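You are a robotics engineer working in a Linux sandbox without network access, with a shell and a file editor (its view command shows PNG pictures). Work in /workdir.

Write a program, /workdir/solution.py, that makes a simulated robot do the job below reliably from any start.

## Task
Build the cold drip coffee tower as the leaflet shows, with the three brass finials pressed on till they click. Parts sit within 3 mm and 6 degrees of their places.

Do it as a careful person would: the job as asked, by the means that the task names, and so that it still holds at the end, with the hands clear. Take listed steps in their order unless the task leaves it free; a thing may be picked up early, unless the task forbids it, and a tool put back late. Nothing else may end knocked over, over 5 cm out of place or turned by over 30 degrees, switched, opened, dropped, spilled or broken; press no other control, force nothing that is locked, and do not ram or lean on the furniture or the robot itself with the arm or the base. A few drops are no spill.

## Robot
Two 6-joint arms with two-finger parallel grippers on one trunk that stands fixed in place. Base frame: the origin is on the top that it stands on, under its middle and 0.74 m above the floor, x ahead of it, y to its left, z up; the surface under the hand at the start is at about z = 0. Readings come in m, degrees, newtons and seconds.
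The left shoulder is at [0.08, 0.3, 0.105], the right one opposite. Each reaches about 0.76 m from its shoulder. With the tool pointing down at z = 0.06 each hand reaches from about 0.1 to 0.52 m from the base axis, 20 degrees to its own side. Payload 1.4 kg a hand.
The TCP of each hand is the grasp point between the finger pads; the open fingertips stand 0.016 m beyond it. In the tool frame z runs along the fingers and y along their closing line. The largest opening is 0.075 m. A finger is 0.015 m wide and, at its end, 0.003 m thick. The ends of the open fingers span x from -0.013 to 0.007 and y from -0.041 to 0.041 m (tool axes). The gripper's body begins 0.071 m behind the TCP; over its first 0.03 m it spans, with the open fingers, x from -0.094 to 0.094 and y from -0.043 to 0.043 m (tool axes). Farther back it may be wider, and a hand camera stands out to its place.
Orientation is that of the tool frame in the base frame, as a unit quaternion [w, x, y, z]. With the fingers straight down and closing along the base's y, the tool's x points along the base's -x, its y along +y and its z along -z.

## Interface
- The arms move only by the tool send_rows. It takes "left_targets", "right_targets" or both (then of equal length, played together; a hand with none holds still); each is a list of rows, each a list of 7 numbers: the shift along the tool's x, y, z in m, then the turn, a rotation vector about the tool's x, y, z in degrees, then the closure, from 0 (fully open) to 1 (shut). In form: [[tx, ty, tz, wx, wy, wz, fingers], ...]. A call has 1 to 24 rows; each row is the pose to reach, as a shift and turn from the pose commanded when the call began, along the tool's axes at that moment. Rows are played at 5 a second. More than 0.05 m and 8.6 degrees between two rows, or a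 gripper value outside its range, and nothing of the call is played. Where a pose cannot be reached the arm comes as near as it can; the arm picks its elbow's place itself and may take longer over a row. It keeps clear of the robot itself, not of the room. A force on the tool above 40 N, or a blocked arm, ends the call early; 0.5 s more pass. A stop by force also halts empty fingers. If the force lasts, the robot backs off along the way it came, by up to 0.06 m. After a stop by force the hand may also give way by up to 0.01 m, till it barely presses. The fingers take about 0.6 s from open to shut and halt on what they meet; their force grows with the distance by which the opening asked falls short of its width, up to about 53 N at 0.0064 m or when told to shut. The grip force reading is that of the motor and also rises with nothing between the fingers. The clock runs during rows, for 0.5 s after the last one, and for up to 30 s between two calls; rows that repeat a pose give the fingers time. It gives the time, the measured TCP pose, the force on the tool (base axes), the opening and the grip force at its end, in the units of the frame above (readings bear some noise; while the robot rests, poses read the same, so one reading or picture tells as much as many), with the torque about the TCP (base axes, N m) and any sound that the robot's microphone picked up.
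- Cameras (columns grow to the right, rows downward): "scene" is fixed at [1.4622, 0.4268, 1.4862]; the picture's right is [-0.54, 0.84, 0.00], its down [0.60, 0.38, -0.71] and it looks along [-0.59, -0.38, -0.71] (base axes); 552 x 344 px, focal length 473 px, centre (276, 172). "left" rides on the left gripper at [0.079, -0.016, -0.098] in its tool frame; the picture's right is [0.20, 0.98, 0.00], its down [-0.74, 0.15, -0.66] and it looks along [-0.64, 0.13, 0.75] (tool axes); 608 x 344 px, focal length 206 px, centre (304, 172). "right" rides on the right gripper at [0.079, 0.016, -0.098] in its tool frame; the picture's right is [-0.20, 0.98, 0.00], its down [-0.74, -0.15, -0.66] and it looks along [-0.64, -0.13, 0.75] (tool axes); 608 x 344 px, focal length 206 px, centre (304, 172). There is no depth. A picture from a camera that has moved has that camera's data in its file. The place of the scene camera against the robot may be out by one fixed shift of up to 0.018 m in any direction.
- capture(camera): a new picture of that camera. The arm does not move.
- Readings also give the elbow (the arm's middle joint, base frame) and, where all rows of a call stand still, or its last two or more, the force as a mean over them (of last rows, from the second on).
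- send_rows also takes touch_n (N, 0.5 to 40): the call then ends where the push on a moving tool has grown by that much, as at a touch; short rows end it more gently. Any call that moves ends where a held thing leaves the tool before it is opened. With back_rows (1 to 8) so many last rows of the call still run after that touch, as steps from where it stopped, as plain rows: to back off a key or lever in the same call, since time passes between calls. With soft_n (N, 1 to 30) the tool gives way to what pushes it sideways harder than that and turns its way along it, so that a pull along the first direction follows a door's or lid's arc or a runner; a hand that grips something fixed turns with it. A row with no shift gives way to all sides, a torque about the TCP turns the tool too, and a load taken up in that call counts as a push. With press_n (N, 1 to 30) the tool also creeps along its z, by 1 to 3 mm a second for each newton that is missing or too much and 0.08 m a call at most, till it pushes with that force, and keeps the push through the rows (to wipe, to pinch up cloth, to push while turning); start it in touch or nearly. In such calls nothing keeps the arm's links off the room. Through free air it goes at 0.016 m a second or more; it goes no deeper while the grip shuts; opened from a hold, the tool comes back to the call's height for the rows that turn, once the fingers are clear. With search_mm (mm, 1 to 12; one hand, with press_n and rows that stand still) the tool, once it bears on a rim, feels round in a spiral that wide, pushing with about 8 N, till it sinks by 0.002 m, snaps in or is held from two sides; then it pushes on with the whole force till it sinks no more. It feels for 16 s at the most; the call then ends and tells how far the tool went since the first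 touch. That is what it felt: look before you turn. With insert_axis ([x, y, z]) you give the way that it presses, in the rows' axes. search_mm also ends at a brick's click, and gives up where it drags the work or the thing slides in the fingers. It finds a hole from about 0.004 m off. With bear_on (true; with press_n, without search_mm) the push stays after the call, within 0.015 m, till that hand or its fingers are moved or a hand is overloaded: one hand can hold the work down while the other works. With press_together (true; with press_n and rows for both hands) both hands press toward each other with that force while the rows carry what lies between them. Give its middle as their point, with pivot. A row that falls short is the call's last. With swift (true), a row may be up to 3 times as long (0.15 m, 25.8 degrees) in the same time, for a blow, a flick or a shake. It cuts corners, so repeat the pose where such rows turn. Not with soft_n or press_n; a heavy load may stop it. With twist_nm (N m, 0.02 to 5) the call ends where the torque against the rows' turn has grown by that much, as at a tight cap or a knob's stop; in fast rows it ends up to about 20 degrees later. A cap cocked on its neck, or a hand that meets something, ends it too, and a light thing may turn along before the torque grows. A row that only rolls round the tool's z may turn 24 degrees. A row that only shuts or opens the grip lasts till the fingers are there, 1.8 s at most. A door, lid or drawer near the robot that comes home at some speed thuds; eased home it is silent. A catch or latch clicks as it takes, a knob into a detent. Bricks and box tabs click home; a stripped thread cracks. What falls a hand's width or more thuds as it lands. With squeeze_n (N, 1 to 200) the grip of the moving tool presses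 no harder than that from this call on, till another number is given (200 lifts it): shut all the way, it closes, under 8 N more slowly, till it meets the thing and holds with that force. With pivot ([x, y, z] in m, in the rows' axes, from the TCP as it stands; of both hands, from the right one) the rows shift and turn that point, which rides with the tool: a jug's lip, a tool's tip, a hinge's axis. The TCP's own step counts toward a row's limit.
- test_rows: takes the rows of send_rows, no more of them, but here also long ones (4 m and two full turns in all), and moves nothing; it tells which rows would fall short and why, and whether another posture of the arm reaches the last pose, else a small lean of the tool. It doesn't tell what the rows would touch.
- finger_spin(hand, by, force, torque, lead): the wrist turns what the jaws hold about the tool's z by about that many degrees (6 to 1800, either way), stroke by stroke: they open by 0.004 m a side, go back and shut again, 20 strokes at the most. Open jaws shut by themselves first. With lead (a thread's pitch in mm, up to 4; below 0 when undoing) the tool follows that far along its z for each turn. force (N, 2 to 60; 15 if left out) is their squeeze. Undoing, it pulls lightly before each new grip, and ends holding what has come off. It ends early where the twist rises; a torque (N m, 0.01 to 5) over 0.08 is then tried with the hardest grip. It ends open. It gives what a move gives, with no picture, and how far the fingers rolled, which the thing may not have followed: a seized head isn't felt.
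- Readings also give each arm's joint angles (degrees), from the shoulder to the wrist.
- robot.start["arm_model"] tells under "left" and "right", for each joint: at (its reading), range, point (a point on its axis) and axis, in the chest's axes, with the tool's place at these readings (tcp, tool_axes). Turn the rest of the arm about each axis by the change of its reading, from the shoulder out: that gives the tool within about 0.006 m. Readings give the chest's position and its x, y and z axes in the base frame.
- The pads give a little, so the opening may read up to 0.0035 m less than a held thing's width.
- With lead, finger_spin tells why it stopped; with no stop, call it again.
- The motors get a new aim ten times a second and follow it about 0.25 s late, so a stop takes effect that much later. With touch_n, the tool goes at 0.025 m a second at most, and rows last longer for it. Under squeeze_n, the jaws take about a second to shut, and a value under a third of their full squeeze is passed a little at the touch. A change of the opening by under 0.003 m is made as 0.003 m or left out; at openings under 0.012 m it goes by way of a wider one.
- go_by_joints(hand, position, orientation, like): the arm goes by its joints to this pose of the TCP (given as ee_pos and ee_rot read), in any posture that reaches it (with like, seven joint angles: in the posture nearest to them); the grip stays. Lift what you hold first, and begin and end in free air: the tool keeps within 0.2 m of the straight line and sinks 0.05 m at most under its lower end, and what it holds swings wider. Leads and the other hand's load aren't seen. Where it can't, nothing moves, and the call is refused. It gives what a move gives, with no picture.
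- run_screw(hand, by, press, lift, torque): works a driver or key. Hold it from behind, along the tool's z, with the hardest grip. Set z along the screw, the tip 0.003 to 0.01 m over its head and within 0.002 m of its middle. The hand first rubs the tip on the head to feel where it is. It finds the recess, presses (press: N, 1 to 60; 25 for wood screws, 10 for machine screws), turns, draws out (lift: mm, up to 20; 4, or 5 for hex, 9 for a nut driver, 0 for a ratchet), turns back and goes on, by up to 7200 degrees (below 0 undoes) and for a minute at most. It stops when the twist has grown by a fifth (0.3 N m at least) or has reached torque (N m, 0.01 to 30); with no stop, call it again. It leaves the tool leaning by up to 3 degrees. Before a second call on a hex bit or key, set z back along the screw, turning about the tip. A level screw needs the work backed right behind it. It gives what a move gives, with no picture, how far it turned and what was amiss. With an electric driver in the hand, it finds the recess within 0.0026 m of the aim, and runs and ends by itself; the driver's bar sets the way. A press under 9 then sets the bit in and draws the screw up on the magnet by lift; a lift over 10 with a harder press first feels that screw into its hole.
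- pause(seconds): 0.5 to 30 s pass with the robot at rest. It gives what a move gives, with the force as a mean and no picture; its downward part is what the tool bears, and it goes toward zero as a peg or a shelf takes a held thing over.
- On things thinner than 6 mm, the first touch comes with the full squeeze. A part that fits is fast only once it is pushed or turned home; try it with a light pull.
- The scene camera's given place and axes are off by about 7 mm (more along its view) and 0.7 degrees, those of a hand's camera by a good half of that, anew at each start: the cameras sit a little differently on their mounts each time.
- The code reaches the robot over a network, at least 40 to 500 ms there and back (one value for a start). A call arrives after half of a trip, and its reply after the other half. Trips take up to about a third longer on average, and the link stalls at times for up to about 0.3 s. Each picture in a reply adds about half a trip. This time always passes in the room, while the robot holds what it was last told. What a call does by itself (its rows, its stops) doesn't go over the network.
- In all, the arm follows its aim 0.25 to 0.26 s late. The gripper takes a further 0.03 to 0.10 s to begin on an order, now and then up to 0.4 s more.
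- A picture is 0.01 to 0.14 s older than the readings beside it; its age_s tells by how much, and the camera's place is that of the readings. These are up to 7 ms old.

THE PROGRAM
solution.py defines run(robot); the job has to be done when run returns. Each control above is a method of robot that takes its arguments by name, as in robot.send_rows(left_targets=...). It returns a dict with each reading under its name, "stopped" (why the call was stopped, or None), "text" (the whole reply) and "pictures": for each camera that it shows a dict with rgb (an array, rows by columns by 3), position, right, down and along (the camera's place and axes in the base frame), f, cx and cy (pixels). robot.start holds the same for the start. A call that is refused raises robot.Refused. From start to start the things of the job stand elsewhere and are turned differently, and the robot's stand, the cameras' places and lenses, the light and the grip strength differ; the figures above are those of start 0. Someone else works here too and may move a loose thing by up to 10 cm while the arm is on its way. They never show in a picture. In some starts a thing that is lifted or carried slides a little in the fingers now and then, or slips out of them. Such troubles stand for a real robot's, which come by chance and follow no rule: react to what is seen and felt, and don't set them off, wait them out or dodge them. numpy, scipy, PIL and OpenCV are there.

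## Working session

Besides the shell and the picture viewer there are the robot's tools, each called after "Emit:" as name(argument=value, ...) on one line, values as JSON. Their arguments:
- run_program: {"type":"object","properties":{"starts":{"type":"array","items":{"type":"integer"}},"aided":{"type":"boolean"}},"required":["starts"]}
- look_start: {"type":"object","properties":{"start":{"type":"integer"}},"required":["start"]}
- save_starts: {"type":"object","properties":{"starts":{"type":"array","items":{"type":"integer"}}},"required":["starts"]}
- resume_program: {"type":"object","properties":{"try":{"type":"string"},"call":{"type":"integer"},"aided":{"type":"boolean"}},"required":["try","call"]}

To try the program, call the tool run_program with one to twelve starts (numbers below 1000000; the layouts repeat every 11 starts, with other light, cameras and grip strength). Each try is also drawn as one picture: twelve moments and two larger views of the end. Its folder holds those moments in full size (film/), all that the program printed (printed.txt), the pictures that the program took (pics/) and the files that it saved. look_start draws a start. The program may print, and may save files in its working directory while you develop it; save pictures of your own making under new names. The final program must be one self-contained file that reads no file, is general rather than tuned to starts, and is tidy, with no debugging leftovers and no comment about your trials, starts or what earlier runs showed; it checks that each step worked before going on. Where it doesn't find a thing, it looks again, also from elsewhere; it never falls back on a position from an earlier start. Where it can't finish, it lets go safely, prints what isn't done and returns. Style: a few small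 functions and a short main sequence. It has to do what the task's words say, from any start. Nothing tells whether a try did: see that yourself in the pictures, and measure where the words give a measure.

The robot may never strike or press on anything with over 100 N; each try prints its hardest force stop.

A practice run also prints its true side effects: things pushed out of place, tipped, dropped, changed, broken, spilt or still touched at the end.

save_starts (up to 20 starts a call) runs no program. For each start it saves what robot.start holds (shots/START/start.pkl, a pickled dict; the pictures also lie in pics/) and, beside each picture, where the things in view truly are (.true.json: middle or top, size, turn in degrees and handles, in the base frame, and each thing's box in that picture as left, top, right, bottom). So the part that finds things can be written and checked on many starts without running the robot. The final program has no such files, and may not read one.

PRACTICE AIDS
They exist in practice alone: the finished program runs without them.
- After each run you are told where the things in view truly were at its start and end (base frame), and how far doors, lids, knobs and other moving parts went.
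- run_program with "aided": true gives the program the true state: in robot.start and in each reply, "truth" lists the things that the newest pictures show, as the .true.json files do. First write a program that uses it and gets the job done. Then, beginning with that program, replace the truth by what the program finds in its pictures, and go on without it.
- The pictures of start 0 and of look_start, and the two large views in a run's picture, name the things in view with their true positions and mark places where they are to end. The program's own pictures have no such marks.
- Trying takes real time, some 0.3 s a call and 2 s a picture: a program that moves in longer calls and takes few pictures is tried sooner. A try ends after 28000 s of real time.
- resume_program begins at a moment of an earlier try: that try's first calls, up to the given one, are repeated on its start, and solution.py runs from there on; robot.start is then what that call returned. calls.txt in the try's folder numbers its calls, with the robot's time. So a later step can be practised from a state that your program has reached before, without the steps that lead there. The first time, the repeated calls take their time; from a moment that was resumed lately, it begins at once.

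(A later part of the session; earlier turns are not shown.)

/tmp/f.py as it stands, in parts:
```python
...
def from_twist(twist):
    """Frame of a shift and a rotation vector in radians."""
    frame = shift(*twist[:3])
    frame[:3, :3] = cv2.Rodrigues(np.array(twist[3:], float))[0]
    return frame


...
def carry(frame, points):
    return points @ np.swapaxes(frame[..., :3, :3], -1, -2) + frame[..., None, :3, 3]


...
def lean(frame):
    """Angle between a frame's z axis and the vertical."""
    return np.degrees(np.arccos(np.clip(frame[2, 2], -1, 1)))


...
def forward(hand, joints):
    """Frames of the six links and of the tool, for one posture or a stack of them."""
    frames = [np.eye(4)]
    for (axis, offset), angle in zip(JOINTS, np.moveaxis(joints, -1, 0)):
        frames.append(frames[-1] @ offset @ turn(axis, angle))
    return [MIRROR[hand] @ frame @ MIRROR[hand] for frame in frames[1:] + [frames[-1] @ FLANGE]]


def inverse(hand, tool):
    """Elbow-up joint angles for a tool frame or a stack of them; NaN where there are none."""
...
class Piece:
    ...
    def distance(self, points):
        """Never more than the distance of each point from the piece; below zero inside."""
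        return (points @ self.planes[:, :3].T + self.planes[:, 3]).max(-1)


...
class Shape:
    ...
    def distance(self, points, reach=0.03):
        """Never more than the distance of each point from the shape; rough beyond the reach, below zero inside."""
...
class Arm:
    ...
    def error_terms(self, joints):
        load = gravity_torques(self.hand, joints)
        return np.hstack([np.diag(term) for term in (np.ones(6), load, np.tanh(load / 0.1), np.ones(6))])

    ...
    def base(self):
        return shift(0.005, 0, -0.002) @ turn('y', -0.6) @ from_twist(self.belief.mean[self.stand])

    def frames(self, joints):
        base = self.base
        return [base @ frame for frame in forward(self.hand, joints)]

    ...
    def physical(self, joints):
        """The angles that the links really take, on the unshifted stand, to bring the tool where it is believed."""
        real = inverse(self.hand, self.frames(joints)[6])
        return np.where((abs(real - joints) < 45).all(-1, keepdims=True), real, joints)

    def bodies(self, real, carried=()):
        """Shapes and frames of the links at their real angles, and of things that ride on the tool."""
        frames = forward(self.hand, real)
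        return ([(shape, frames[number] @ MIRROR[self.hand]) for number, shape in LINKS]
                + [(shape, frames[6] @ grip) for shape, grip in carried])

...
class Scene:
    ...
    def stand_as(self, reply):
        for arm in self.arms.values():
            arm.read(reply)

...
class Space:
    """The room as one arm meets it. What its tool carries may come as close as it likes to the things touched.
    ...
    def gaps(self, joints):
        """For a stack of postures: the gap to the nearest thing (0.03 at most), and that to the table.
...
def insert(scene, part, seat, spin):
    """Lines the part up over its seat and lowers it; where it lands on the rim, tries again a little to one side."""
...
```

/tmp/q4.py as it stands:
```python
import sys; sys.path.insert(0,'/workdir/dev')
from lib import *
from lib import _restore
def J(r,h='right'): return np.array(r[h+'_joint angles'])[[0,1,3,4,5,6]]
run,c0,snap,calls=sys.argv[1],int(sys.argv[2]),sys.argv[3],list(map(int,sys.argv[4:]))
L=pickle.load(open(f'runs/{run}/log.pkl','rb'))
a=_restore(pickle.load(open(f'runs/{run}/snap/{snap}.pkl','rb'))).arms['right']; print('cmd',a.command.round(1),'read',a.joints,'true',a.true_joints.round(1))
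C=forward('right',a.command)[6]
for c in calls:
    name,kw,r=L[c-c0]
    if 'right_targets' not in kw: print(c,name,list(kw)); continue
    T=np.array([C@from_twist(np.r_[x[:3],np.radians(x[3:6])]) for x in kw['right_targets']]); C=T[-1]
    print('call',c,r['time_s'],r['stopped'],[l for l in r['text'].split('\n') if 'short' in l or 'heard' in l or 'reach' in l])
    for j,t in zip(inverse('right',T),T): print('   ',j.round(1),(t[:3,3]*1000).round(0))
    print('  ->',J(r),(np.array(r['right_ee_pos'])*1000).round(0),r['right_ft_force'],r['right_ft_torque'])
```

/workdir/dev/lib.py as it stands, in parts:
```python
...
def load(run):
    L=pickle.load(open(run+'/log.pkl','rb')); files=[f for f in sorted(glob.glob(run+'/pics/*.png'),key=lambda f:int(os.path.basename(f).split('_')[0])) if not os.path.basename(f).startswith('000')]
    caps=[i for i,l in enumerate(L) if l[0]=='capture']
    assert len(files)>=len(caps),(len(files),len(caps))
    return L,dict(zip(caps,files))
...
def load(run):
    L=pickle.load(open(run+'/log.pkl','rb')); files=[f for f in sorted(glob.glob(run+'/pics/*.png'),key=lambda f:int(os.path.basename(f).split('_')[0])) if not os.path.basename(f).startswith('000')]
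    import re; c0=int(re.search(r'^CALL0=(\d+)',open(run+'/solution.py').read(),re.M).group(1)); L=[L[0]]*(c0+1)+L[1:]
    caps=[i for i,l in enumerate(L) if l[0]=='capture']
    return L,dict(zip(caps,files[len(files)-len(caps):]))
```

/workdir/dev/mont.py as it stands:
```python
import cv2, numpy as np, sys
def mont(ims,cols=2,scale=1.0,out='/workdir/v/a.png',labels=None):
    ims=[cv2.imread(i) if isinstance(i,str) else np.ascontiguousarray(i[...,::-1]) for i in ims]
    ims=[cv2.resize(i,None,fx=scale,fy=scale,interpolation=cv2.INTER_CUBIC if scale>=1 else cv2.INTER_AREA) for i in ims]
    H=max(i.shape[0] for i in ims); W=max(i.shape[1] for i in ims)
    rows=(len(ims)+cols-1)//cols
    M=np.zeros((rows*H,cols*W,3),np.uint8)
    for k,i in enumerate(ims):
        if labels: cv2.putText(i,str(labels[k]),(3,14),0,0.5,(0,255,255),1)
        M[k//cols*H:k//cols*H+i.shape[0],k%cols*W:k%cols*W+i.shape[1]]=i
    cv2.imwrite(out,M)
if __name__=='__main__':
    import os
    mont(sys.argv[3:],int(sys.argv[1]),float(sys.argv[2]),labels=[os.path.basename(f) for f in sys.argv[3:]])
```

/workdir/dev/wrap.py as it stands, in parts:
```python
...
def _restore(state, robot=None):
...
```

```bash
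cd /workdir; cat src/p2_shapes.py src/p3_belief.py
```

```text
# ---------------------------------------------------------------- shapes

class Piece:
    """A convex solid of one material."""

    def __init__(self, material, points):
        hull = ConvexHull(points)
        self.material, self.facets, self.corners = material, hull.equations, points[hull.vertices]
        self.planes = self.facets[np.unique(self.facets.round(6), axis=0, return_index=True)[1]]
        self.triangles = points[hull.simplices]
        self.middle = (points.min(0) + points.max(0)) / 2
        self.radius = norm(points - self.middle, axis=1).max()
        self.thickness = max((-(self.corners @ self.planes[:, :3].T + self.planes[:, 3]).min(0)).min(), 0.002)
        facet, corner = np.nonzero(hull.neighbors > np.arange(len(self.facets))[:, None])
        self.sides = np.stack([facet, hull.neighbors[facet, corner]])
        self.ends = np.stack([points[hull.simplices[facet, (corner + k) % 3]] for k in (1, 2)])

    def outline(self, eye):
        """Ends of the edges that bound the piece as seen from the eye, and a point inside each."""
        facing = self.facets @ np.r_[eye, 1] > 0
        start, end = self.ends[:, facing[self.sides[0]] != facing[self.sides[1]]]
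        return start, end, self.corners.mean(0) + 0 * start

    def entry(self, eye, rays):
        """How far along each unit ray the piece is met; infinity where it is missed."""
        depth = np.full(len(rays), np.inf)
        along = rays @ (self.middle - eye)
        near = (along > -self.radius) & (norm(self.middle - eye) ** 2 - along ** 2 < self.radius ** 2)
        if near.any():
            rate = rays[near] @ self.planes[:, :3].T + 1e-12
            cut = -(self.planes @ np.r_[eye, 1]) / rate
            enter, leave = np.where(rate < 0, cut, 0).max(1), np.where(rate > 0, cut, np.inf).min(1)
            depth[near] = np.where((0 < enter) & (enter < leave), enter, np.inf)
        return depth

    def scatter(self, count):
        return (RANDOM.dirichlet(np.ones(3), (len(self.triangles), count // len(self.triangles) + 1))
                @ self.triangles).reshape(-1, 3)

    def distance(self, points):
        """Never more than the distance of each point from the piece; below zero inside."""
        return (points @ self.planes[:, :3].T + self.planes[:, 3]).max(-1)


class Rim:
    """The edge of a round hole in a top face, with the material outside it."""

    def __init__(self, material, radius, z, x=0.0, y=0.0, thickness=0.006):
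        self.material, self.thickness, self.middle = material, thickness, np.array([x, y, z])
        self.corners = ring(radius, z) + [x, y, 0]

    def outline(self, eye):
        start = self.corners if unit(eye - self.middle)[2] > 0.25 else self.corners[:0]
        return start, np.roll(start, 1, 0), 2 * start - self.middle


class Shape:
    """Convex pieces, the rims of their holes, and dots all over their surface."""

    def __init__(self, pieces, rims=(), spacing=0.008):
        self.pieces, self.rims = pieces, list(rims)
        self.corners = np.concatenate([piece.corners for piece in pieces])
        self.low, self.high = self.corners.min(0), self.corners.max(0)
        self.middle = (self.low + self.high) / 2
        self.radius = norm(self.corners - self.middle, axis=1).max()
        shares = np.linspace(0, 1, 30)[:, None, None]
        dots = [self.corners] + [(piece.ends[0] + shares * (piece.ends[1] - piece.ends[0])).reshape(-1, 3)
                                 for piece in pieces]
        dots = np.concatenate(dots + [piece.scatter(3000) for piece in pieces])
        self.dots = dots[np.unique((dots - self.low) // spacing, axis=0, return_index=True)[1]]

    def box_distance(self, points):
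        return norm(np.maximum(abs(points - self.middle) - (self.high - self.low) / 2, 0), axis=-1)

    def distance(self, points, reach=0.03):
        """Never more than the distance of each point from the shape; rough beyond the reach, below zero inside."""
        distance = self.box_distance(points)
        near = distance < reach
        if near.any():
            exact = np.min([piece.distance(points[near]) for piece in self.pieces], axis=0)
            distance[near] = np.where(distance[near] > 0, np.maximum(exact, distance[near]), exact)
        return distance


def ring(radius, z, sides=32):
    angles = np.arange(sides) * 2 * np.pi / sides
    return np.c_[radius * np.cos(angles), radius * np.sin(angles), np.full(sides, z)]


def lathe(material, *profile):
    """A turned piece from (radius, height) pairs in millimetres."""
    sides = 32 if max(radius for radius, _ in profile) > 12 else 20
    return Piece(material, np.concatenate([ring(radius, z, sides) for radius, z in profile]) * MM)


def block(material, *boxes):
    """The hull of boxes, each given as ranges of x, y and z in millimetres."""
    return Piece(material, np.array([c for box in boxes for c in itertools.product(*box)], float) * MM)


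def plate(corner, middle, *layers):
    """A rounded triangle with a hole in each corner and a wide one in the middle, in layers of material and heights."""
    arcs = [hole @ turn('z', angle) @ shift(x=corner) for hole in HOLES for angle in range(-60, 61, 24)]
    pieces = [Piece(material, np.array([[*arc[:2, 3], z] for arc in arcs for z in heights]))
              for material, *heights in layers]
    top = layers[-1][-1]
    return Shape(pieces, [Rim('walnut', 0.0058, top, *hole[:2, 3]) for hole in HOLES] + [Rim('walnut', middle, top)])


@functools.lru_cache(maxsize=None)
def jaws(opening):
    """Both fingers in the tool's frame."""
    pieces = []
    for side in (-1, 1):
        tip, neck, shoulder, root = [(x, side * (opening / 2 / MM + np.array(y)), (z,)) for x, y, z in FINGER]
        pieces += [block('hand', tip, neck), block('hand', neck, shoulder, root)]
    return Shape(pieces, spacing=0.007)


def limb(*balls):
    """The hull of balls, each given as x, y, z and radius in millimetres."""
    sphere = unit(np.array([c for c in itertools.product((-1, 0, 1), repeat=3) if any(c)], float))
    return Piece('hand', np.concatenate([np.array(ball[:3]) + ball[3] * sphere for ball in balls]) * MM)


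def hinge(half_width, *discs):
    """The hull of level cylinders, each given as x, z and radius in millimetres."""
    return Piece('hand', np.concatenate([ring(radius, y, 12)[:, [0, 2, 1]] + [x, 0, z]
                                         for x, z, radius in discs for y in (-half_width, half_width)]) * MM)


FINGER = [((-4.3, 6.3), (0, 3), 16), ((-22.7, 6.1), (0, 6.3), -6.5), ((-53, 6.3), (4.3, 22.9), -47.5),
          ((-72.2, 5), (4.5, 24.5), -54.4)]
HOLES = [turn('z', angle) @ shift(x=0.067) for angle in (0, 120, 240)]
SHAPES = {
    'base': plate(0.0277, 0.042, ('rubber', 0, 0.006), ('walnut', 0.006, 0.024)),
    'shelf': plate(0.0215, 0.0205, ('walnut', 0, 0.012)),
    'rack': Shape([block('oak', ((-99, 99), (-73, 73), (0, 22)))]),
    'leaflet': Shape([block('paper', ((-1, 0), (-208, 208), (0,)), ((-145, -144), (-208, 208), (269,))),
                      block('faint', ((-195, -5), (-204, 204), (0,)), ((-148,), (-204, 204), (262,)))], spacing=0.03),
    'drip dish': Shape([lathe('faint', (40.5, 0), (40.5, 15.5)), lathe('steel', (40.5, 15.5), (40.5, 16))]),
    'carafe': Shape([lathe('glass', (31, 0), (35, 4.5), (35, 54.7), (22.7, 77.6)),
                     lathe('glass', (22.7, 77.6), (22.9, 88))]),
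    'funnel': Shape([lathe('faint', (15.5, 0), (19, 8.2)), lathe('white', (26, 8.2), (26, 24))]),
    'pale post': Shape([lathe('oak', (5, 0), (5, 14)), lathe('oak', (9, 14), (9, 139)),
                        lathe('brass', (5, 139), (5, 162), (3, 165))]),
    'coffee cylinder': Shape([lathe('glass', (19.5, 0), (19.5, 20)), lathe('glass', (28, 20), (28, 95))]),
    'filter': Shape([lathe('faint', (24.5, 0), (24.5, 4)), lathe('steel', (24.5, 4), (24.5, 4.5)),
                     lathe('faint', (2, 4.5), (2, 48.5)), lathe('black', (6, 48.5), (6, 62))]),
    'spreader': Shape([lathe('faint', (23, 0), (24.3, 5.6)), lathe('red', (28, 5.6), (28, 19))]),
    'dark post': Shape([lathe('ebony', (9, 0), (9, 115)), lathe('brass', (5, 115), (5, 134), (3, 137))]),
    'finial': Shape([lathe('brass', (9.7, 0), (10.5, 18), (9.4, 22), (5.5, 26), (2, 27.2))]),
    'globe': Shape([lathe('glass', (19.6, 0), (19.6, 16)),
                    lathe('glass', (22, 16), (32.5, 24), (38.9, 34), (41.5, 47.7), (40, 58), (36.1, 70), (24.2, 84.7)),
                    lathe('glass', (24.2, 84.7), (24.3, 98))]),
    'lid': Shape([lathe('black', (20, 0), (21.8, 2), (21.8, 6)), lathe('black', (27, 6), (27, 17))],
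                 [Rim('black', 0.004, 0.017)]),
    'needle': Shape([lathe('steel', (0.5, 0), (2.9, 7), (2.9, 104)), lathe('brass', (9.6, 104), (9.6, 119), (5, 122))]),
}
# The right arm's links, each with the number of the frame that it rides on.
LINKS = [
    (1, Shape([hinge(46, (0, 0, 36), (0, 264, 36))], spacing=0.02)),
    (2, Shape([hinge(50, (0, 0, 38), (-72, 0, 22), (-60, 20, 30)), hinge(40, (-60, 20, 32), (-60, 245, 35))],
              spacing=0.015)),
    (3, Shape([limb((0, 0, 0, 44), (-60, 0, 74, 44)), limb((-60, 0, 74, 40), (0, 0, 74, 40))], spacing=0.02)),
    (6, Shape([block('hand', ((-92, 4), (-62, 62), (-88, -56))), limb((-44, 0, -100, 34), (-44, 0, -170, 34))],
              spacing=0.012)),
    (6, Shape([limb((87, 18, -107, 21)), limb((87, 18, -112, 9), (-15, 0, -125, 12))], spacing=0.01)),
]
POLE = Shape([lathe('hand', (52, 0), (52, 65)), lathe('hand', (24, 65), (24, 900))], spacing=0.1)
STAND = Shape([block('hand', ((22, 102), (-402, -198), (0, 8))), limb((60, -300, 0, 52), (60, -300, 100, 56))],
              spacing=0.1)


# ---------------------------------------------------------------- what is believed

class Belief:
    """Mean and covariance of everything that is estimated. As a parent of things it stands for the room."""

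    def __init__(self, size=250):
        self.mean, self.cov, self.used = np.zeros(size), np.zeros((size, size)), 0
        self.pose, self.jacobian = np.eye(4), np.zeros((6, size))

    def claim(self, sigma):
        slot = slice(self.used, self.used + len(sigma))
        self.used = slot.stop
        self.forget(slot, sigma)
        return slot

    def forget(self, slot, sigma, keep=0.0):
        """Keeps a share of the entries' values and lets them relax toward the given spread."""
        keep = keep + np.zeros(len(sigma))
        self.mean[slot] *= keep
        self.cov[slot] *= keep[:, None]
        self.cov[:, slot] *= keep
        self.loosen(slot, sigma * np.sqrt(1 - keep ** 2))

    def loosen(self, slot, sigma):
        self.cov[slot, slot] += np.diag(np.square(sigma))

    @contextlib.contextmanager
    def trial(self):
        """What is learnt within is dropped afterwards."""
        mean, cov = self.mean.copy(), self.cov.copy()
        yield
        self.mean, self.cov = mean, cov

    def measure(self, effect, miss, sigma):
        gain = self.cov @ effect.T @ inv(effect @ self.cov @ effect.T + np.eye(len(miss)) * sigma ** 2)
        self.mean, self.cov = self.mean + gain @ miss, self.cov - gain @ effect @ self.cov


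class Thing:
    """A rigid thing that rides on its parent, off by an estimated twist. It has no parent until it is found."""

    def __init__(self, belief, kind, stocked=None):
        self.belief, self.kind, self.shape = belief, kind, SHAPES.get(kind)
        self.slot, self.parent, self.built = belief.claim(np.zeros(6)), None, None
        self.hints = []  # poses that it has had before it was taken or lost
        self.stocked = stocked  # its place in the rack, if it has one
        self.unseen = 0  # how many times running it has not been seen where it should bear a part

    def put(self, parent, pose, sigma, pivot=None):
        """Starts the estimate afresh. The spread is taken about the pivot, an upright frame by default."""
        pivot = shift(*pose[:3, 3]) if pivot is None else pivot
        self.parent, self.pivot, self.rest = parent, inv(parent.pose) @ pivot, inv(pivot) @ pose
        self.belief.forget(self.slot, sigma)

    def loosen(self, sigma):
        self.belief.loosen(self.slot, sigma)

    def loosen_along(self, step):
        step = np.r_[step @ (self.parent.pose @ self.pivot)[:3, :3], 0, 0, 0]
        self.belief.cov[self.slot, self.slot] += np.outer(step, step)

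    def lose(self):
        self.hints, self.parent = [self.pose] + self.hints[-1:], None

    @property
    def root(self):
        return self.parent.root if isinstance(self.parent, Thing) else self

    @property
    def known(self):
        return self.root.parent is not None

    @property
    def anchor(self):
        return self.parent.pose @ self.pivot @ from_twist(self.belief.mean[self.slot])

    @property
    def pose(self):
        """Where it is or, while it is lost, where it was last."""
        return self.anchor @ self.rest if self.parent else self.hints[0]

    @property
    def middle(self):
        return carry(self.pose, self.shape.middle[None])[0]

    @property
    def jacobian(self):
        """The thing's twist about the origin for a change in each entry of the belief."""
        jacobian, axes = self.parent.jacobian.copy(), self.parent.pose @ self.pivot
        axes[:3, 3] = self.anchor[:3, 3]
        jacobian[:, self.slot] = adjoint(axes)
        return jacobian


class Mast:
    """The bearer of the fixed camera."""
    RANGE = 3.0

    def __init__(self, belief, picture):
        self.camera, self.lens, self.table_colour = Thing(belief, 'camera'), belief.claim([0.009, 1.0, 1.0]), None
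        pose = np.r_[np.transpose([picture[key] for key in ('right', 'down', 'along', 'position')]), [[0, 0, 0, 1]]]
        self.camera.put(belief, pose, spread(11, 11, 0.5, 0.5))


class Arm:
    """An arm whose tool is truly off its readings: as if each joint had a fixed error, a sag and some play,
    and the stand were shifted so as to make up for these in the starting posture."""
    RANGE = 0.45  # up to here its camera is trusted in a search
    OFFSET = np.array([0, 0, 0.5, 2.5, 0, 0])
    FIXED = np.r_[0.5, 0.8, 1.0, 2.8, 0.8, 1.6,  0, 0.1, 0.2, 0.5, 1.0, 0.1,  0, 0.3, 0, 0.1, 0.5, 0.3]
    PLAY = np.array([0.35, 0.3, 0.25, 0.3, 0.45, 0.45])
    MOUNT = shift(0.079, 0.016, -0.098) @ turn('z', 101.54) @ turn('x', -41.03)

    def __init__(self, belief, hand, reply):
        self.belief, self.hand, self.joints, self.cached = belief, hand, None, (None, None)
        self.errors = belief.claim(np.r_[self.FIXED, self.PLAY])
        self.stand = belief.claim(spread(20, 12, 0.6, 0))
        self.lens = belief.claim([0.009, 1.0, 1.0])
        self.camera, self.fingers = Thing(belief, 'camera'), Thing(belief, 'fingers')
        self.read(reply)
        belief.measure((adjoint(shift(*-self.pose[:3, 3])) @ self.jacobian)[:3],
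                       (forward(hand, self.joints)[6] - self.pose)[:3, 3], 0.002)
        self.camera.put(self, self.pose @ MIRROR[hand] @ self.MOUNT @ np.diag([MIRROR[hand][1, 1], 1, 1, 1]),
                        spread(3.5, 3.5, 0.4, 0.4))
        self.fingers.put(self, self.pose, np.zeros(6))
        self.command, self.closure, self.way = self.joints, 0.0, np.zeros(6)
        self.adrift = False  # whether a stop has changed the command since it was last given outright
        self.table_colour, self.load = None, None

    def read(self, reply):
        joints = np.array(reply[self.hand + '_joint angles'])[[0, 1, 3, 4, 5, 6]]
        if self.joints is not None:
            travel = abs(joints - self.joints)
            self.belief.forget(slice(self.errors.stop - 6, self.errors.stop), self.PLAY,
                               np.exp(-travel / 8 - 0.06 * (travel.max() > 0.15)))
        self.joints, self.opening = joints, reply[self.hand + '_opening']
        self.reply = reply  # DEV
        self.terms, self.fingers.shape = self.error_terms(joints), jaws(round(self.opening, 4))

    def loosen(self, times):
        self.belief.loosen(self.errors, times * 0.1 * np.r_[self.FIXED, self.PLAY])
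        self.belief.loosen(self.stand, times * spread(1, 0.6, 0.06, 0.03))

    def error_terms(self, joints):
        load = gravity_torques(self.hand, joints)
        return np.hstack([np.diag(term) for term in (np.ones(6), load, np.tanh(load / 0.1), np.ones(6))])

    def reading_for(self, joints):
        """What the joints will read when they truly stand at these angles."""
        terms = self.error_terms(joints - self.true_joints + self.joints)
        terms[:, -6:] *= np.exp(-abs(joints - self.true_joints) / 8)
        return joints - self.OFFSET - terms @ self.belief.mean[self.errors]

    @property
    def true_joints(self):
        return self.joints + self.OFFSET + self.terms @ self.belief.mean[self.errors]

    @property
    def base(self):
        return shift(0.005, 0, -0.002) @ turn('y', -0.6) @ from_twist(self.belief.mean[self.stand])

    def frames(self, joints):
        base = self.base
        return [base @ frame for frame in forward(self.hand, joints)]

    def reach(self, tool):
        """True joint angles for a tool frame or a stack of them; NaN where there are none."""
        return inverse(self.hand, inv(self.base) @ tool)

    def headroom(self, joints):
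        """How many degrees each joint of true postures keeps from its limits, both as read and as it really stands."""
        readings, real = joints - self.true_joints + self.joints, self.physical(joints)
        room = [readings - LIMITS[0], LIMITS[1] - readings, real - LIMITS[0] + 2, LIMITS[1] + 2 - real]
        return np.nan_to_num(np.min(room, axis=0), nan=-90)

    def relieved(self, tools, pivots):
        """Tool frames, tipped up about pivot frames as far as the arm's reach or the wrist's limit demands."""
        for _ in range(5):
            joints = self.reach(tools)
            pitch = joints[..., 3]
            excess = np.maximum(2.5 - self.headroom(joints)[..., 3], 0) * (pitch > 0) + 5 * np.isnan(pitch)
            about = shift(*np.moveaxis(pivots[..., :3, 3], -1, 0)) @ turn('z', joints[..., 0] * MIRROR[self.hand][1, 1])
            tools = about @ turn('y', -0.55 * excess) @ inv(about) @ tools
        return tools

    @property
    def links(self):
        key = np.r_[self.true_joints, self.belief.mean[self.stand]].tobytes()
        if key != self.cached[0]:
            self.cached = key, self.frames(self.true_joints)
        return self.cached[1]

    @property
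    def pose(self):
        return self.links[-1]

    @property
    def jacobian(self):
        jacobian = self.belief.jacobian.copy()
        jacobian[:, self.errors] = np.radians(joint_twists(self.hand, self.links)) @ self.terms
        jacobian[:, self.stand] = np.eye(6)
        return jacobian

    def physical(self, joints):
        """The angles that the links really take, on the unshifted stand, to bring the tool where it is believed."""
        real = inverse(self.hand, self.frames(joints)[6])
        return np.where((abs(real - joints) < 45).all(-1, keepdims=True), real, joints)

    def bodies(self, real, carried=()):
        """Shapes and frames of the links at their real angles, and of things that ride on the tool."""
        frames = forward(self.hand, real)
        return ([(shape, frames[number] @ MIRROR[self.hand]) for number, shape in LINKS]
                + [(shape, frames[6] @ grip) for shape, grip in carried])

    def camera_at(self, tools):
        return tools @ inv(self.pose) @ self.camera.pose
```

View /workdir/runs/060_start111/film.png

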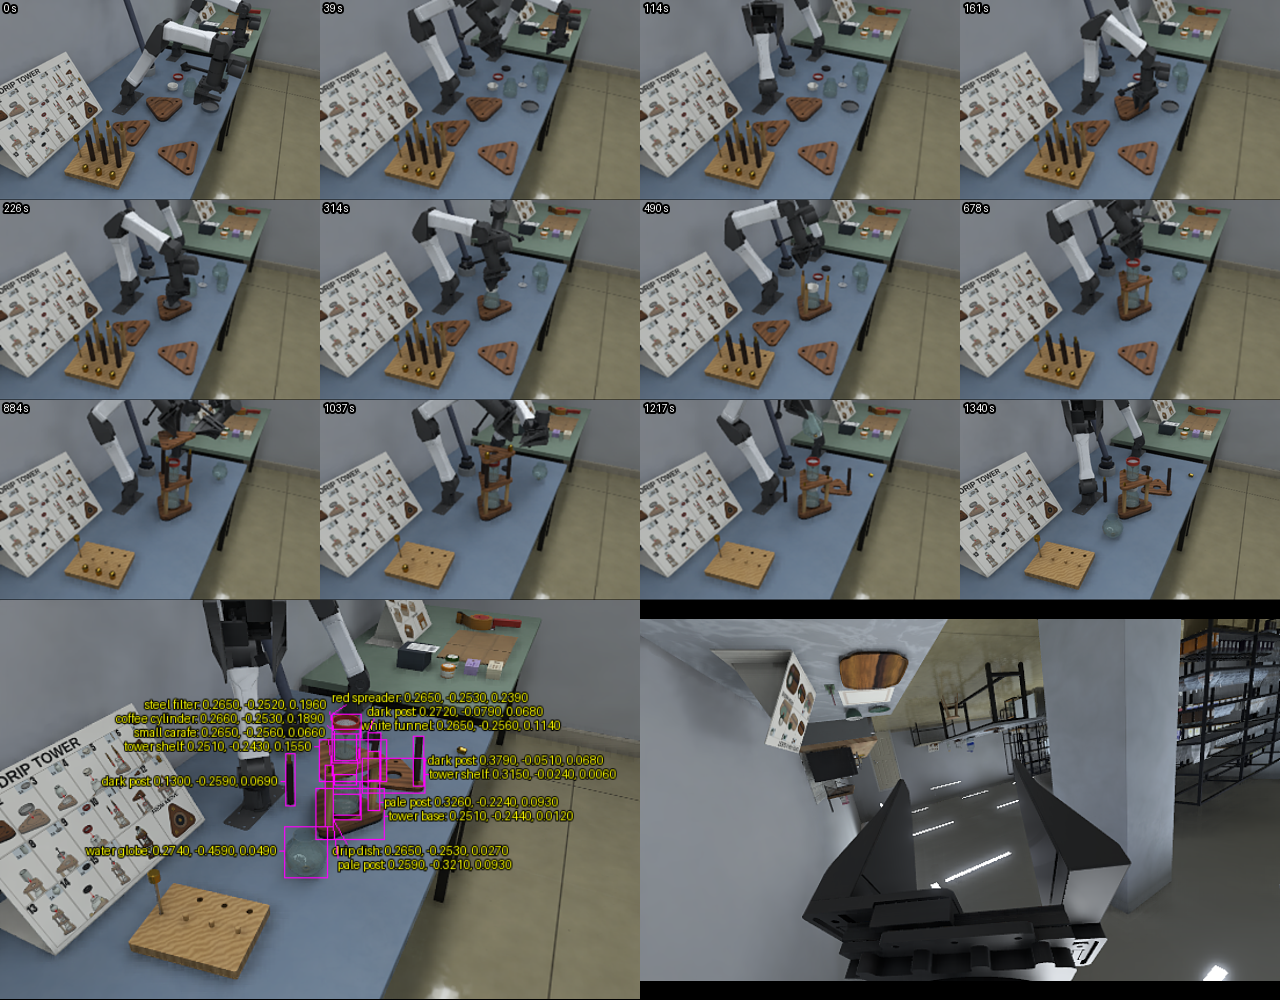

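```bash
cd /workdir; OMP_NUM_THREADS=1 python3 /tmp/q4.py 060_start111 0 step17_669 670 671 672 673 2>&1 | head -120; python3 - <<'E'
import pickle
L=pickle.load(open('/workdir/runs/060_start111/log.pkl','rb'))
print(L[673][2]['text'])
E
```

```text
cmd [ 45.5 -40.   81.5  79.6  99.6   6.9] read [ 45.5 -40.3  81.7  79.7 100.4   6.8] true [ 45.7 -41.2  82.3  85.6 100.3   7.9]
670 send_rows ['left_targets']
671 send_rows ['left_targets']
call 672 1157.3 None []
    [ 45.5 -40.   81.5  79.6  99.6   6.9] [ 181. -209.  370.]
    [ 45.5 -40.   81.5  79.6  99.6   6.9] [ 181. -209.  370.]
  -> [ 45.  -40.4  81.8  79.6  99.3   6.5] [ 180. -211.  369.] [-0.4, -0.4, 0.1] [-0.03, 0.01, -0.03]
call 673 1161.9 stopped in row 17 (right hand): the arm was blocked; the commanded pose is now the measured one ['heard: pop, pop, pop, thud, thud, thud, thud']
    [ 45.6 -38.5  82.1  77.7  99.5   6.9] [ 189. -199.  369.]
    [ 45.9 -36.8  82.6  75.4  99.4   6.9] [ 199. -188.  369.]
    [ 46.3 -34.4  83.3  72.3  99.4   6.7] [ 213. -172.  368.]
    [ 46.9 -31.4  84.4  67.7  99.3   6.6] [ 230. -150.  366.]
    [ 47.5 -27.2  85.7  62.2  99.2   6.4] [ 252. -123.  359.]
    [ 48.2 -23.   86.9  56.8  99.1   6.2] [272. -95. 350.]
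    [ 48.9 -18.9  88.2  51.3  99.    6. ] [291. -69. 338.]
    [ 49.6 -14.5  89.5  45.6  98.9   5.8] [309. -41. 322.]
    [ 50.3 -10.1  90.9  39.9  98.8   5.6] [325. -14. 304.]
    [50.9 -5.9 92.2 34.4 98.7  5.4] [339.  10. 284.]
    [51.6 -1.5 93.5 28.7 98.5  5.2] [351.  35. 260.]
    [52.3  2.9 94.9 23.  98.4  5. ] [362.  57. 235.]
    [53.   7.1 96.2 17.5 98.3  4.8] [370.  77. 209.]
    [53.5 10.4 97.2 13.2 98.2  4.6] [375.  92. 188.]
    [53.9 12.8 97.9 10.1 98.2  4.5] [378. 102. 172.]
    [54.2 14.6 98.5  7.8 98.1  4.4] [379. 109. 160.]
    [54.4 15.7 98.8  6.3 98.1  4.4] [380. 113. 152.]
  -> [53.2 15.5 99.   6.  95.8  4.8] [384. 110. 153.] [0.4, -0.9, -0.2] [0.04, 0.03, 0.08]
time_s: 1161.9
left_ee_pos: [0.2515, 0.3702, 0.4171]
left_ee_rot: [0.501, -0.167, 0.845, 0.084]
left_ft_force: [0.1, -0.1, -0.1]
left_ft_torque: [-0.02, 0.03, -0.01]
left_opening: 0.012
left_grip_force: 0.1
left_joint angles: [-20.3, -25.3, 0.0, 64.3, 79.9, 90.3, 1.9]
left_elbow: [-0.0271, 0.2681, 0.344]
right_ee_pos: [0.3836, 0.1104, 0.153]
right_ee_rot: [0.454, -0.333, 0.801, 0.201]
right_ft_force: [0.4, -0.9, -0.2]
right_ft_torque: [0.04, 0.03, 0.08]
right_opening: 0.0722
right_grip_force: 0.0
right_joint angles: [53.2, 15.5, 0.0, 99.0, 6.0, 95.8, 4.8]
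right_elbow: [0.1139, -0.2281, 0.3591]
right joints allow a turn about the tool's z of: [110.0, -120.0]
chest position: [-0.0001, 0.0001, 0.105]
chest axes: [[1.0, 0.0, 0.0], [0.0, 1.0, 0.0], [0.0, 0.0, 1.0]]
heard: pop, pop, pop, thud, thud, thud, thud
stops so far: 1
stopped in row 17 (right hand): the arm was blocked; the commanded pose is now the measured one
```

```bash
cd /workdir; ls runs | grep -n "start100"; grep -n "STOPPED\|TEXT heard: [^s]" runs/048_start100/say.txt | cut -c1-200; cat dev/lib.py; cat dev/wrap.py
```

```text
144:048_start100
155:049_start100
156:050_start100
157:051_start100
158:052_start100
159:053_start100
160:054_start100
161:055_start100
162:056_start100
163:057_start100
164:058_start100
165:059_start100
import sys, os, glob, pickle, time
sys.path.insert(0,'/workdir/dev'); os.chdir('/workdir')
for _f in sorted(glob.glob('/workdir/src/p*.py')): exec(compile(open(_f).read(),_f,'exec'))
np.set_printoptions(precision=4,suppress=True,linewidth=200)
from mont import mont
def overlay(view,things,S=2,crop=None,gamma=0.8,marks=True):
    im=cv2.resize((255*(view.picture['rgb']/255.)**gamma).astype(np.uint8),None,fx=S,fy=S,interpolation=cv2.INTER_CUBIC)
    for t in things:
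        if not t.parent: continue
        P,uv,n,m,room=view.contour(t)
        if not len(P): continue
        off,b=view.edges(uv,n,m,room,1.5)
        for p,o,bb in zip(uv,off,b):
            c=(0,255,0) if abs(o)<0.8 and bb>0.35 else (255,0,0)
            cv2.circle(im,tuple((((p+0.5)*S-0.5)*16).astype(int).tolist()),int(16*(0.6 if S<3 else 1)),c,-1,cv2.LINE_AA,4)
    if crop is not None: x0,y0,x1,y1=[int(v*S) for v in crop]; im=im[max(y0,0):y1,max(x0,0):x1]
    return im
KIND={'tower base':'base','tower shelf':'shelf','drip dish':'drip dish','small carafe':'carafe','white funnel':'funnel','pale post':'pale post','dark post':'dark post','coffee cylinder':'coffee cylinder','steel filter':'filter','red spreader':'spreader','water globe':'globe','globe lid':'lid','drip needle':'needle','brass finial':'finial'}
def truth_pose(t):
    k=KIND.get(t['name'])
    if k is None: return None,None
    c=np.array(t['centre']); T=shift(c[0],c[1],t['foot_top_z'][0])
    if k in('base','shelf'): T=T@turn('z',t['yaw']+90)@shift(x=-0.01675)
    return k,T
def tlist(r):
    T=r['truth']; return T['things'] if isinstance(T,dict) else T
def replay(run):
    """yields (index, merged reply, hand, picture) for captures; calls on_read for moves"""
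    L=pickle.load(open(run+'/log.pkl','rb')); return L
exec(open('/workdir/dev/wrap.py').read()); look=_look
class Still:
    def __init__(s,start): s.start=start
def load(run):
    L=pickle.load(open(run+'/log.pkl','rb')); files=[f for f in sorted(glob.glob(run+'/pics/*.png'),key=lambda f:int(os.path.basename(f).split('_')[0])) if not os.path.basename(f).startswith('000')]
    caps=[i for i,l in enumerate(L) if l[0]=='capture']
    assert len(files)>=len(caps),(len(files),len(caps))
    return L,dict(zip(caps,files))
def picture(L,files,i):
    h=L[i][1]['camera']; return dict(L[i][2]['pictures'][h],rgb=cv2.imread(files[i])[...,::-1].copy())
def views(run,scene=None):
    L,files=load(run); sc=scene or Scene(Still(L[0][2]))
    for h,a in sc.arms.items(): View(sc,a,L[0][2]['pictures'][h]).fit(a.fingers)
    yield sc
    for i,(name,kw,r) in enumerate(L):
        if i and 'right_ee_pos' in r:
            for a in sc.arms.values(): a.read(r)
        if name=='capture': yield View(sc,sc.arms[kw['camera']],picture(L,files,i))
def all_truth(run):
    L=pickle.load(open(run+'/log.pkl','rb')); T={}
    for _,_,r in L:
        if r.get('truth'):
            for t in tlist(r): T.setdefault((t['name'],tuple(t['centre'])),t)
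    return list(T.values())
_runs={}
def snap(run,i):
    if run not in _runs: _runs[run]=load(run)
    L,files=_runs[run]; h=L[i][1]['camera']; sc=_restore(pickle.load(open(f'{run}/snap/{i:03d}_{h}.pkl','rb')))
    return View(sc,sc.arms[h],picture(L,files,i))

state_of,restored=_state,_restore
def load(run):
    L=pickle.load(open(run+'/log.pkl','rb')); files=[f for f in sorted(glob.glob(run+'/pics/*.png'),key=lambda f:int(os.path.basename(f).split('_')[0])) if not os.path.basename(f).startswith('000')]
    import re; c0=int(re.search(r'^CALL0=(\d+)',open(run+'/solution.py').read(),re.M).group(1)); L=[L[0]]*(c0+1)+L[1:]
    caps=[i for i,l in enumerate(L) if l[0]=='capture']
    return L,dict(zip(caps,files[len(files)-len(caps):]))


# ======== development wrapper
import pickle as _pickle, time as _time, os as _os, traceback as _tb, sys as _sys
np.set_printoptions(precision=4, suppress=True, linewidth=200)
DEV = {'n': 0, 'log': [], 'scene': None, 'truth': None, 't0': _time.time(), 'snap': True, 'time_s': 0, 'fits': []}
class _Proxy:
    def __init__(s, robot):
        s.robot, s.start, s.Refused = robot, robot.start, robot.Refused
        DEV['truth'] = robot.start.get('truth'); DEV['log'].append(('start', {}, robot.start))
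    def __getattr__(s, name):
        def call(**kw):
            r = getattr(s.robot, name)(**kw); DEV['n'] += 1
            DEV['time_s'] = r.get('time_s', DEV['time_s'])
            if r.get('truth'): DEV['truth'] = r['truth']
            q = dict(r); q['pictures'] = {c: {k: v for k, v in p.items() if k != 'rgb'} for c, p in (r.get('pictures') or {}).items()}
            DEV['log'].append((name, kw, q))
            if r.get('stopped'): say('STOPPED', r['stopped'])
            for line in r.get('text', '').split('\n'):
                if 'heard' in line or 'short' in line: say('TEXT', line)
            return r
        return call
def say(*a):
    with open('say.txt', 'a') as f: print(f"[{DEV['n']} {DEV['time_s']:.0f}s {_time.time()-DEV['t0']:.0f}r]", *a, file=f)
def _state(scene):
    own = [t for a in scene.arms.values() for t in (a.camera, a.fingers)]
    objs = [scene.belief] + list(scene.arms.values()) + own + scene.things + [scene.mast.camera, scene.mast]
    ref = lambda v: ('@', objs.index(v)) if isinstance(v, (Thing, Arm, Belief, Mast)) else v
    dump = lambda o: {k: ref(v) for k, v in o.__dict__.items() if k not in ('shape', 'cached', 'robot', 'reply', 'arms', 'things')}
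    return [dump(o) for o in objs + [scene]]
def _restore(state, robot=None):
    scene = Scene.__new__(Scene)
    objs = [Belief.__new__(Belief)] + [Arm.__new__(Arm) for _ in range(2)] + [Thing.__new__(Thing) for _ in range(len(state) - 4)]
    mast = 'mast' in state[-1]
    if mast: objs[-1] = Mast.__new__(Mast)
    for o, d in zip(objs + [scene], state):
        o.__dict__.update({k: objs[v[1]] if isinstance(v, tuple) and len(v) == 2 and isinstance(v[0], str) and v[0] == '@' else v for k, v in d.items()})
    if mast: objs = objs[:-2]
    for t in objs[3:]: t.shape = SHAPES.get(t.kind); t.__dict__.setdefault('hints', []); t.__dict__.setdefault('unseen', 0)
    scene.__dict__.setdefault('site', None); scene.__dict__.setdefault('failures', 0)
    for a in objs[1:3]: a.cached = (None, None); a.__dict__.setdefault('adrift', False); a.fingers.shape = jaws(round(a.opening, 4)); a.reply = {a.hand + '_joint angles': np.insert(a.joints, 2, 0), a.hand + '_opening': a.opening}
    scene.reply = {**objs[1].reply, **objs[2].reply}
    scene.robot, scene.arms, scene.things = robot, {a.hand: a for a in objs[1:3]}, objs[7:]
    scene.__dict__.setdefault('worker', scene.arms['right']); scene.belief.cov = scene.belief.cov.astype(float); scene.__dict__.setdefault('clicks', 0); scene.__dict__.setdefault('knocks', 0)
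    scene.__dict__.setdefault('ground', [t.pose[:2, 3] for t in scene.things if t.known and t.root is t and t.kind != 'leaflet'])
    return scene
def snapshot(scene, name):
    _os.makedirs('snap', exist_ok=True); _pickle.dump(_state(scene), open(f'snap/{name}.pkl', 'wb'))
_look = look
def look(scene, arm):
    view = _look(scene, arm); DEV['scene'] = scene
    if DEV['snap']: snapshot(scene, f"{DEV['n']:03d}_{arm.hand}")
    return view
def truths():
    T = DEV['truth'] or []; return T['things'] if isinstance(T, dict) else T
def finish():
    _pickle.dump(DEV['log'], open('log.pkl', 'wb')); print('cpu', round(_time.process_time()), 'real', round(_time.time() - DEV['t0']))grep: runs/048_start100/say.txt: No such file or directory
```

```bash
cd /workdir; cat > /tmp/q5.py <<'E'
import sys; sys.path.insert(0,'/workdir/dev')
from lib import *
from lib import _restore
run='060_start111'
L=pickle.load(open(f'runs/{run}/log.pkl','rb'))
sc=_restore(pickle.load(open(f'runs/{run}/snap/step17_669.pkl','rb'))); a=sc.arms['right']
for i in (670,671,672): sc.stand_as(L[i][2])
for t in sc.things:
    if t.built and t.known and t.pose[2,3]>0.15: print(t.built,t.pose[:3,3].round(4),round(lean(t.pose),1))
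print('tool',a.pose[:3,3],'cam',a.camera.pose[:3,3],'phys',a.physical(a.true_joints), 'base', a.base[:3,3])
C=forward('right',a.command)[6]
T=np.array([C@from_twist(np.r_[x[:3],np.radians(x[3:6])]) for x in L[673][1]['right_targets']])
Jc=inverse('right',T)
sp=Space(sc,a)
line=np.concatenate([np.linspace(p,q,3)[1:] for p,q in zip([a.command,*Jc],Jc)])
for j in line:
    tj=j+a.OFFSET+a.error_terms(j)@sc.belief.mean[a.errors]
    real=a.physical(tj); out=[]
    for n,(shape,pose) in enumerate(a.bodies(real,sp.carried)):
        d=[(t.shape.distance(carry(inv(t.pose)@pose,shape.dots),0.1).min(),t.built) for t in sc.things if t.built]
        m=min(d); out.append(f'{m[0]*1000:4.0f} {m[1][:9]:9s}')
    print(j.round(0),(a.frames(tj)[6][:3,3]*1000).round(0),(sp.gaps(tj[None])[0]*1000).round(0),' | '.join(out))
E
OMP_NUM_THREADS=1 python3 /tmp/q5.py; ls runs/060_start111/film; ls runs/048_start100 runs/048_start100/film
```

```text
upper shelf [ 0.2711 -0.2562  0.2742] 0.6
filter [ 0.271  -0.2575  0.164 ] 0.8
spreader [ 0.2697 -0.2572  0.228 ] 1.8
dark post 3 [ 0.2098 -0.225   0.1604] 0.6
dark post 2 [ 0.3271 -0.2219  0.1586] 0.8
dark post 1 [ 0.2726 -0.3242  0.1593] 0.9
finial 3 [ 0.2116 -0.2241  0.2877] 0.4
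finial 2 [ 0.3296 -0.2202  0.2869] 0.4
finial 1 [ 0.2731 -0.3234  0.2876] 2.0
tool [ 0.191  -0.2263  0.3455] cam [ 0.0731 -0.2819  0.3387] phys [ 13.9007 -40.1249  85.5569  81.4429  73.3551 -10.4275] base [ 0.0277  0.0039 -0.0014]
[ 46. -39.  82.  79. 100.   7.] [ 196. -220.  346.] [4.]   90 lower she |  226 upper she |  159 finial 3  |   81 finial 3  |  111 upper she |   25 finial 3 
[ 46. -39.  82.  78.  99.   7.] [ 200. -215.  346.] [11.]   91 lower she |  220 upper she |  156 finial 3  |   76 finial 3  |  107 upper she |   24 finial 3 
[ 46. -38.  82.  77.  99.   7.] [ 205. -209.  346.] [18.]   91 lower she |  214 upper she |  151 finial 3  |   71 finial 3  |  102 upper she |   25 finial 3 
[ 46. -37.  83.  75.  99.   7.] [ 210. -204.  346.] [26.]   89 base      |  208 upper she |  147 finial 3  |   68 finial 3  |   98 upper she |   27 finial 3 
[ 46. -36.  83.  74.  99.   7.] [ 217. -196.  346.] [30.]   87 base      |  200 upper she |  142 finial 3  |   65 finial 3  |   91 upper she |   31 finial 3 
[ 46. -34.  83.  72.  99.   7.] [ 223. -188.  345.] [30.]   86 base      |  194 upper she |  137 finial 3  |   61 finial 3  |   84 upper she |   35 finial 3 
[ 47. -33.  84.  70.  99.   7.] [ 233. -176.  345.] [30.]   85 base      |  185 upper she |  132 finial 3  |   58 finial 3  |   75 upper she |   42 finial 3 
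[ 47. -31.  84.  68.  99.   7.] [ 242. -165.  343.] [30.]   84 base      |  177 upper she |  126 finial 3  |   56 finial 3  |   66 upper she |   43 upper she
[ 47. -29.  85.  65.  99.   6.] [ 253. -151.  340.] [30.]   83 base      |  167 upper she |  122 finial 3  |   60 finial 3  |   55 finial 3  |   46 upper she
[ 48. -27.  86.  62.  99.   6.] [ 264. -137.  336.] [30.]   83 base      |  159 upper she |  117 finial 3  |   63 finial 3  |   44 upper she |   52 upper she
[ 48. -25.  86.  60.  99.   6.] [ 274. -123.  332.] [30.]   83 lower she |  151 upper she |  114 finial 3  |   71 finial 3  |   35 upper she |   58 upper she
[ 48. -23.  87.  57.  99.   6.] [ 284. -109.  327.] [30.]   83 lower she |  143 upper she |  112 finial 3  |   66 finial 2  |   33 upper she |   60 finial 2 
[ 49. -21.  88.  54.  99.   6.] [294. -96. 322.] [30.]   82 lower she |  136 upper she |  111 finial 3  |   63 finial 2  |   35 upper she |   61 finial 2 
[ 49. -19.  88.  51.  99.   6.] [303. -82. 315.] [30.]   82 lower she |  130 upper she |  109 finial 3  |   64 finial 2  |   39 upper she |   65 finial 2 
[ 49. -17.  89.  48.  99.   6.] [312. -68. 308.] [30.]   82 lower she |  122 finial 3  |  109 finial 3  |   69 finial 2  |   48 upper she |   72 finial 2 
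[ 50. -14.  90.  46.  99.   6.] [321. -54. 300.] [30.]   81 lower she |  114 finial 3  |  110 finial 3  |   74 finial 2  |   58 upper she |   81 upper she
[ 50. -12.  90.  43.  99.   6.] [330. -41. 291.] [30.]   81 lower she |  106 finial 3  |  114 finial 3  |   81 finial 2  |   69 upper she |   89 upper she
[ 50. -10.  91.  40.  99.   6.] [338. -27. 282.] [30.]   80 lower she |  100 finial 3  |  119 finial 3  |   88 upper she |   81 upper she |   99 upper she
[51. -8. 92. 37. 99.  5.] [345. -15. 272.] [30.]   80 lower she |   93 finial 3  |  115 finial 3  |   95 upper she |   93 upper she |  109 upper she
[51. -6. 92. 34. 99.  5.] [351.  -3. 262.] [30.]   79 lower she |   87 finial 3  |  113 finial 3  |  104 upper she |  105 upper she |  120 upper she
[51. -4. 93. 32. 99.  5.] [358.  10. 251.] [30.]   79 lower she |   81 finial 3  |  114 finial 3  |  114 upper she |  118 upper she |  133 upper she
[52. -1. 94. 29. 99.  5.] [364.  22. 239.] [30.]   77 upper she |   76 finial 3  |  116 finial 3  |  125 upper she |  131 upper she |  146 upper she
[52.  1. 94. 26. 98.  5.] [369.  33. 227.] [30.]   68 upper she |   71 finial 3  |  119 finial 3  |  137 upper she |  145 upper she |  160 upper she
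[52.  3. 95. 23. 98.  5.] [374.  45. 214.] [30.]   60 upper she |   66 finial 3  |  122 upper she |  148 upper she |  154 lower she |  174 upper she
[53.  5. 96. 20. 98.  5.] [379.  55. 201.] [30.]   52 upper she |   62 finial 3  |  122 upper she |  153 upper she |  159 lower she |  187 upper she
[53.  7. 96. 18. 98.  5.] [382.  65. 188.] [30.]   45 upper she |   59 finial 3  |  123 upper she |  158 upper she |  166 lower she |  201 upper she
[53.  9. 97. 15. 98.  5.] [385.  72. 178.] [30.]   41 upper she |   54 finial 3  |  125 upper she |  163 upper she |  172 lower she |  208 lower she
[54. 10. 97. 13. 98.  5.] [387.  79. 167.] [30.]   37 upper she |   47 finial 3  |  126 upper she |  169 upper she |  178 lower she |  213 lower she
[54. 12. 98. 12. 98.  5.] [389.  84. 159.] [30.]   33 upper she |   42 finial 3  |  128 upper she |  173 upper she |  183 lower she |  217 lower she
[54. 13. 98. 10. 98.  4.] [390.  89. 151.] [30.]   30 upper she |   38 finial 3  |  129 upper she |  178 upper she |  187 lower she |  221 lower she
[54. 14. 98.  9. 98.  4.] [391.  93. 145.] [28.]   28 upper she |   35 finial 3  |  131 upper she |  181 upper she |  191 lower she |  225 lower she
[54. 15. 98.  8. 98.  4.] [392.  96. 139.] [25.]   25 upper she |   32 finial 3  |  132 upper she |  184 upper she |  194 lower she |  228 lower she
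[54. 15. 99.  7. 98.  4.] [393.  98. 136.] [23.]   24 upper she |   30 finial 3  |  134 upper she |  186 upper she |  196 lower she |  230 lower she
[54. 16. 99.  6. 98.  4.] [393. 100. 132.] [19.]   22 upper she |   28 finial 3  |  135 upper she |  188 upper she |  198 lower she |  232 lower she
00_0s.png
01_39s.png
02_114s.png
03_161s.png
04_226s.png
05_314s.png
06_490s.png
07_678s.png
08_884s.png
09_1037s.png
10_1217s.png
11_1340s.png
runs/048_start100:
calls.txt
film
film.png
pics
printed.txt
solution.py

runs/048_start100/film:
00_0s.png
01_45s.png
02_126s.png
03_183s.png
04_296s.png
05_415s.png
06_638s.png
07_881s.png
08_1087s.png
09_1272s.png
10_1567s.png
11_1797s.png
```

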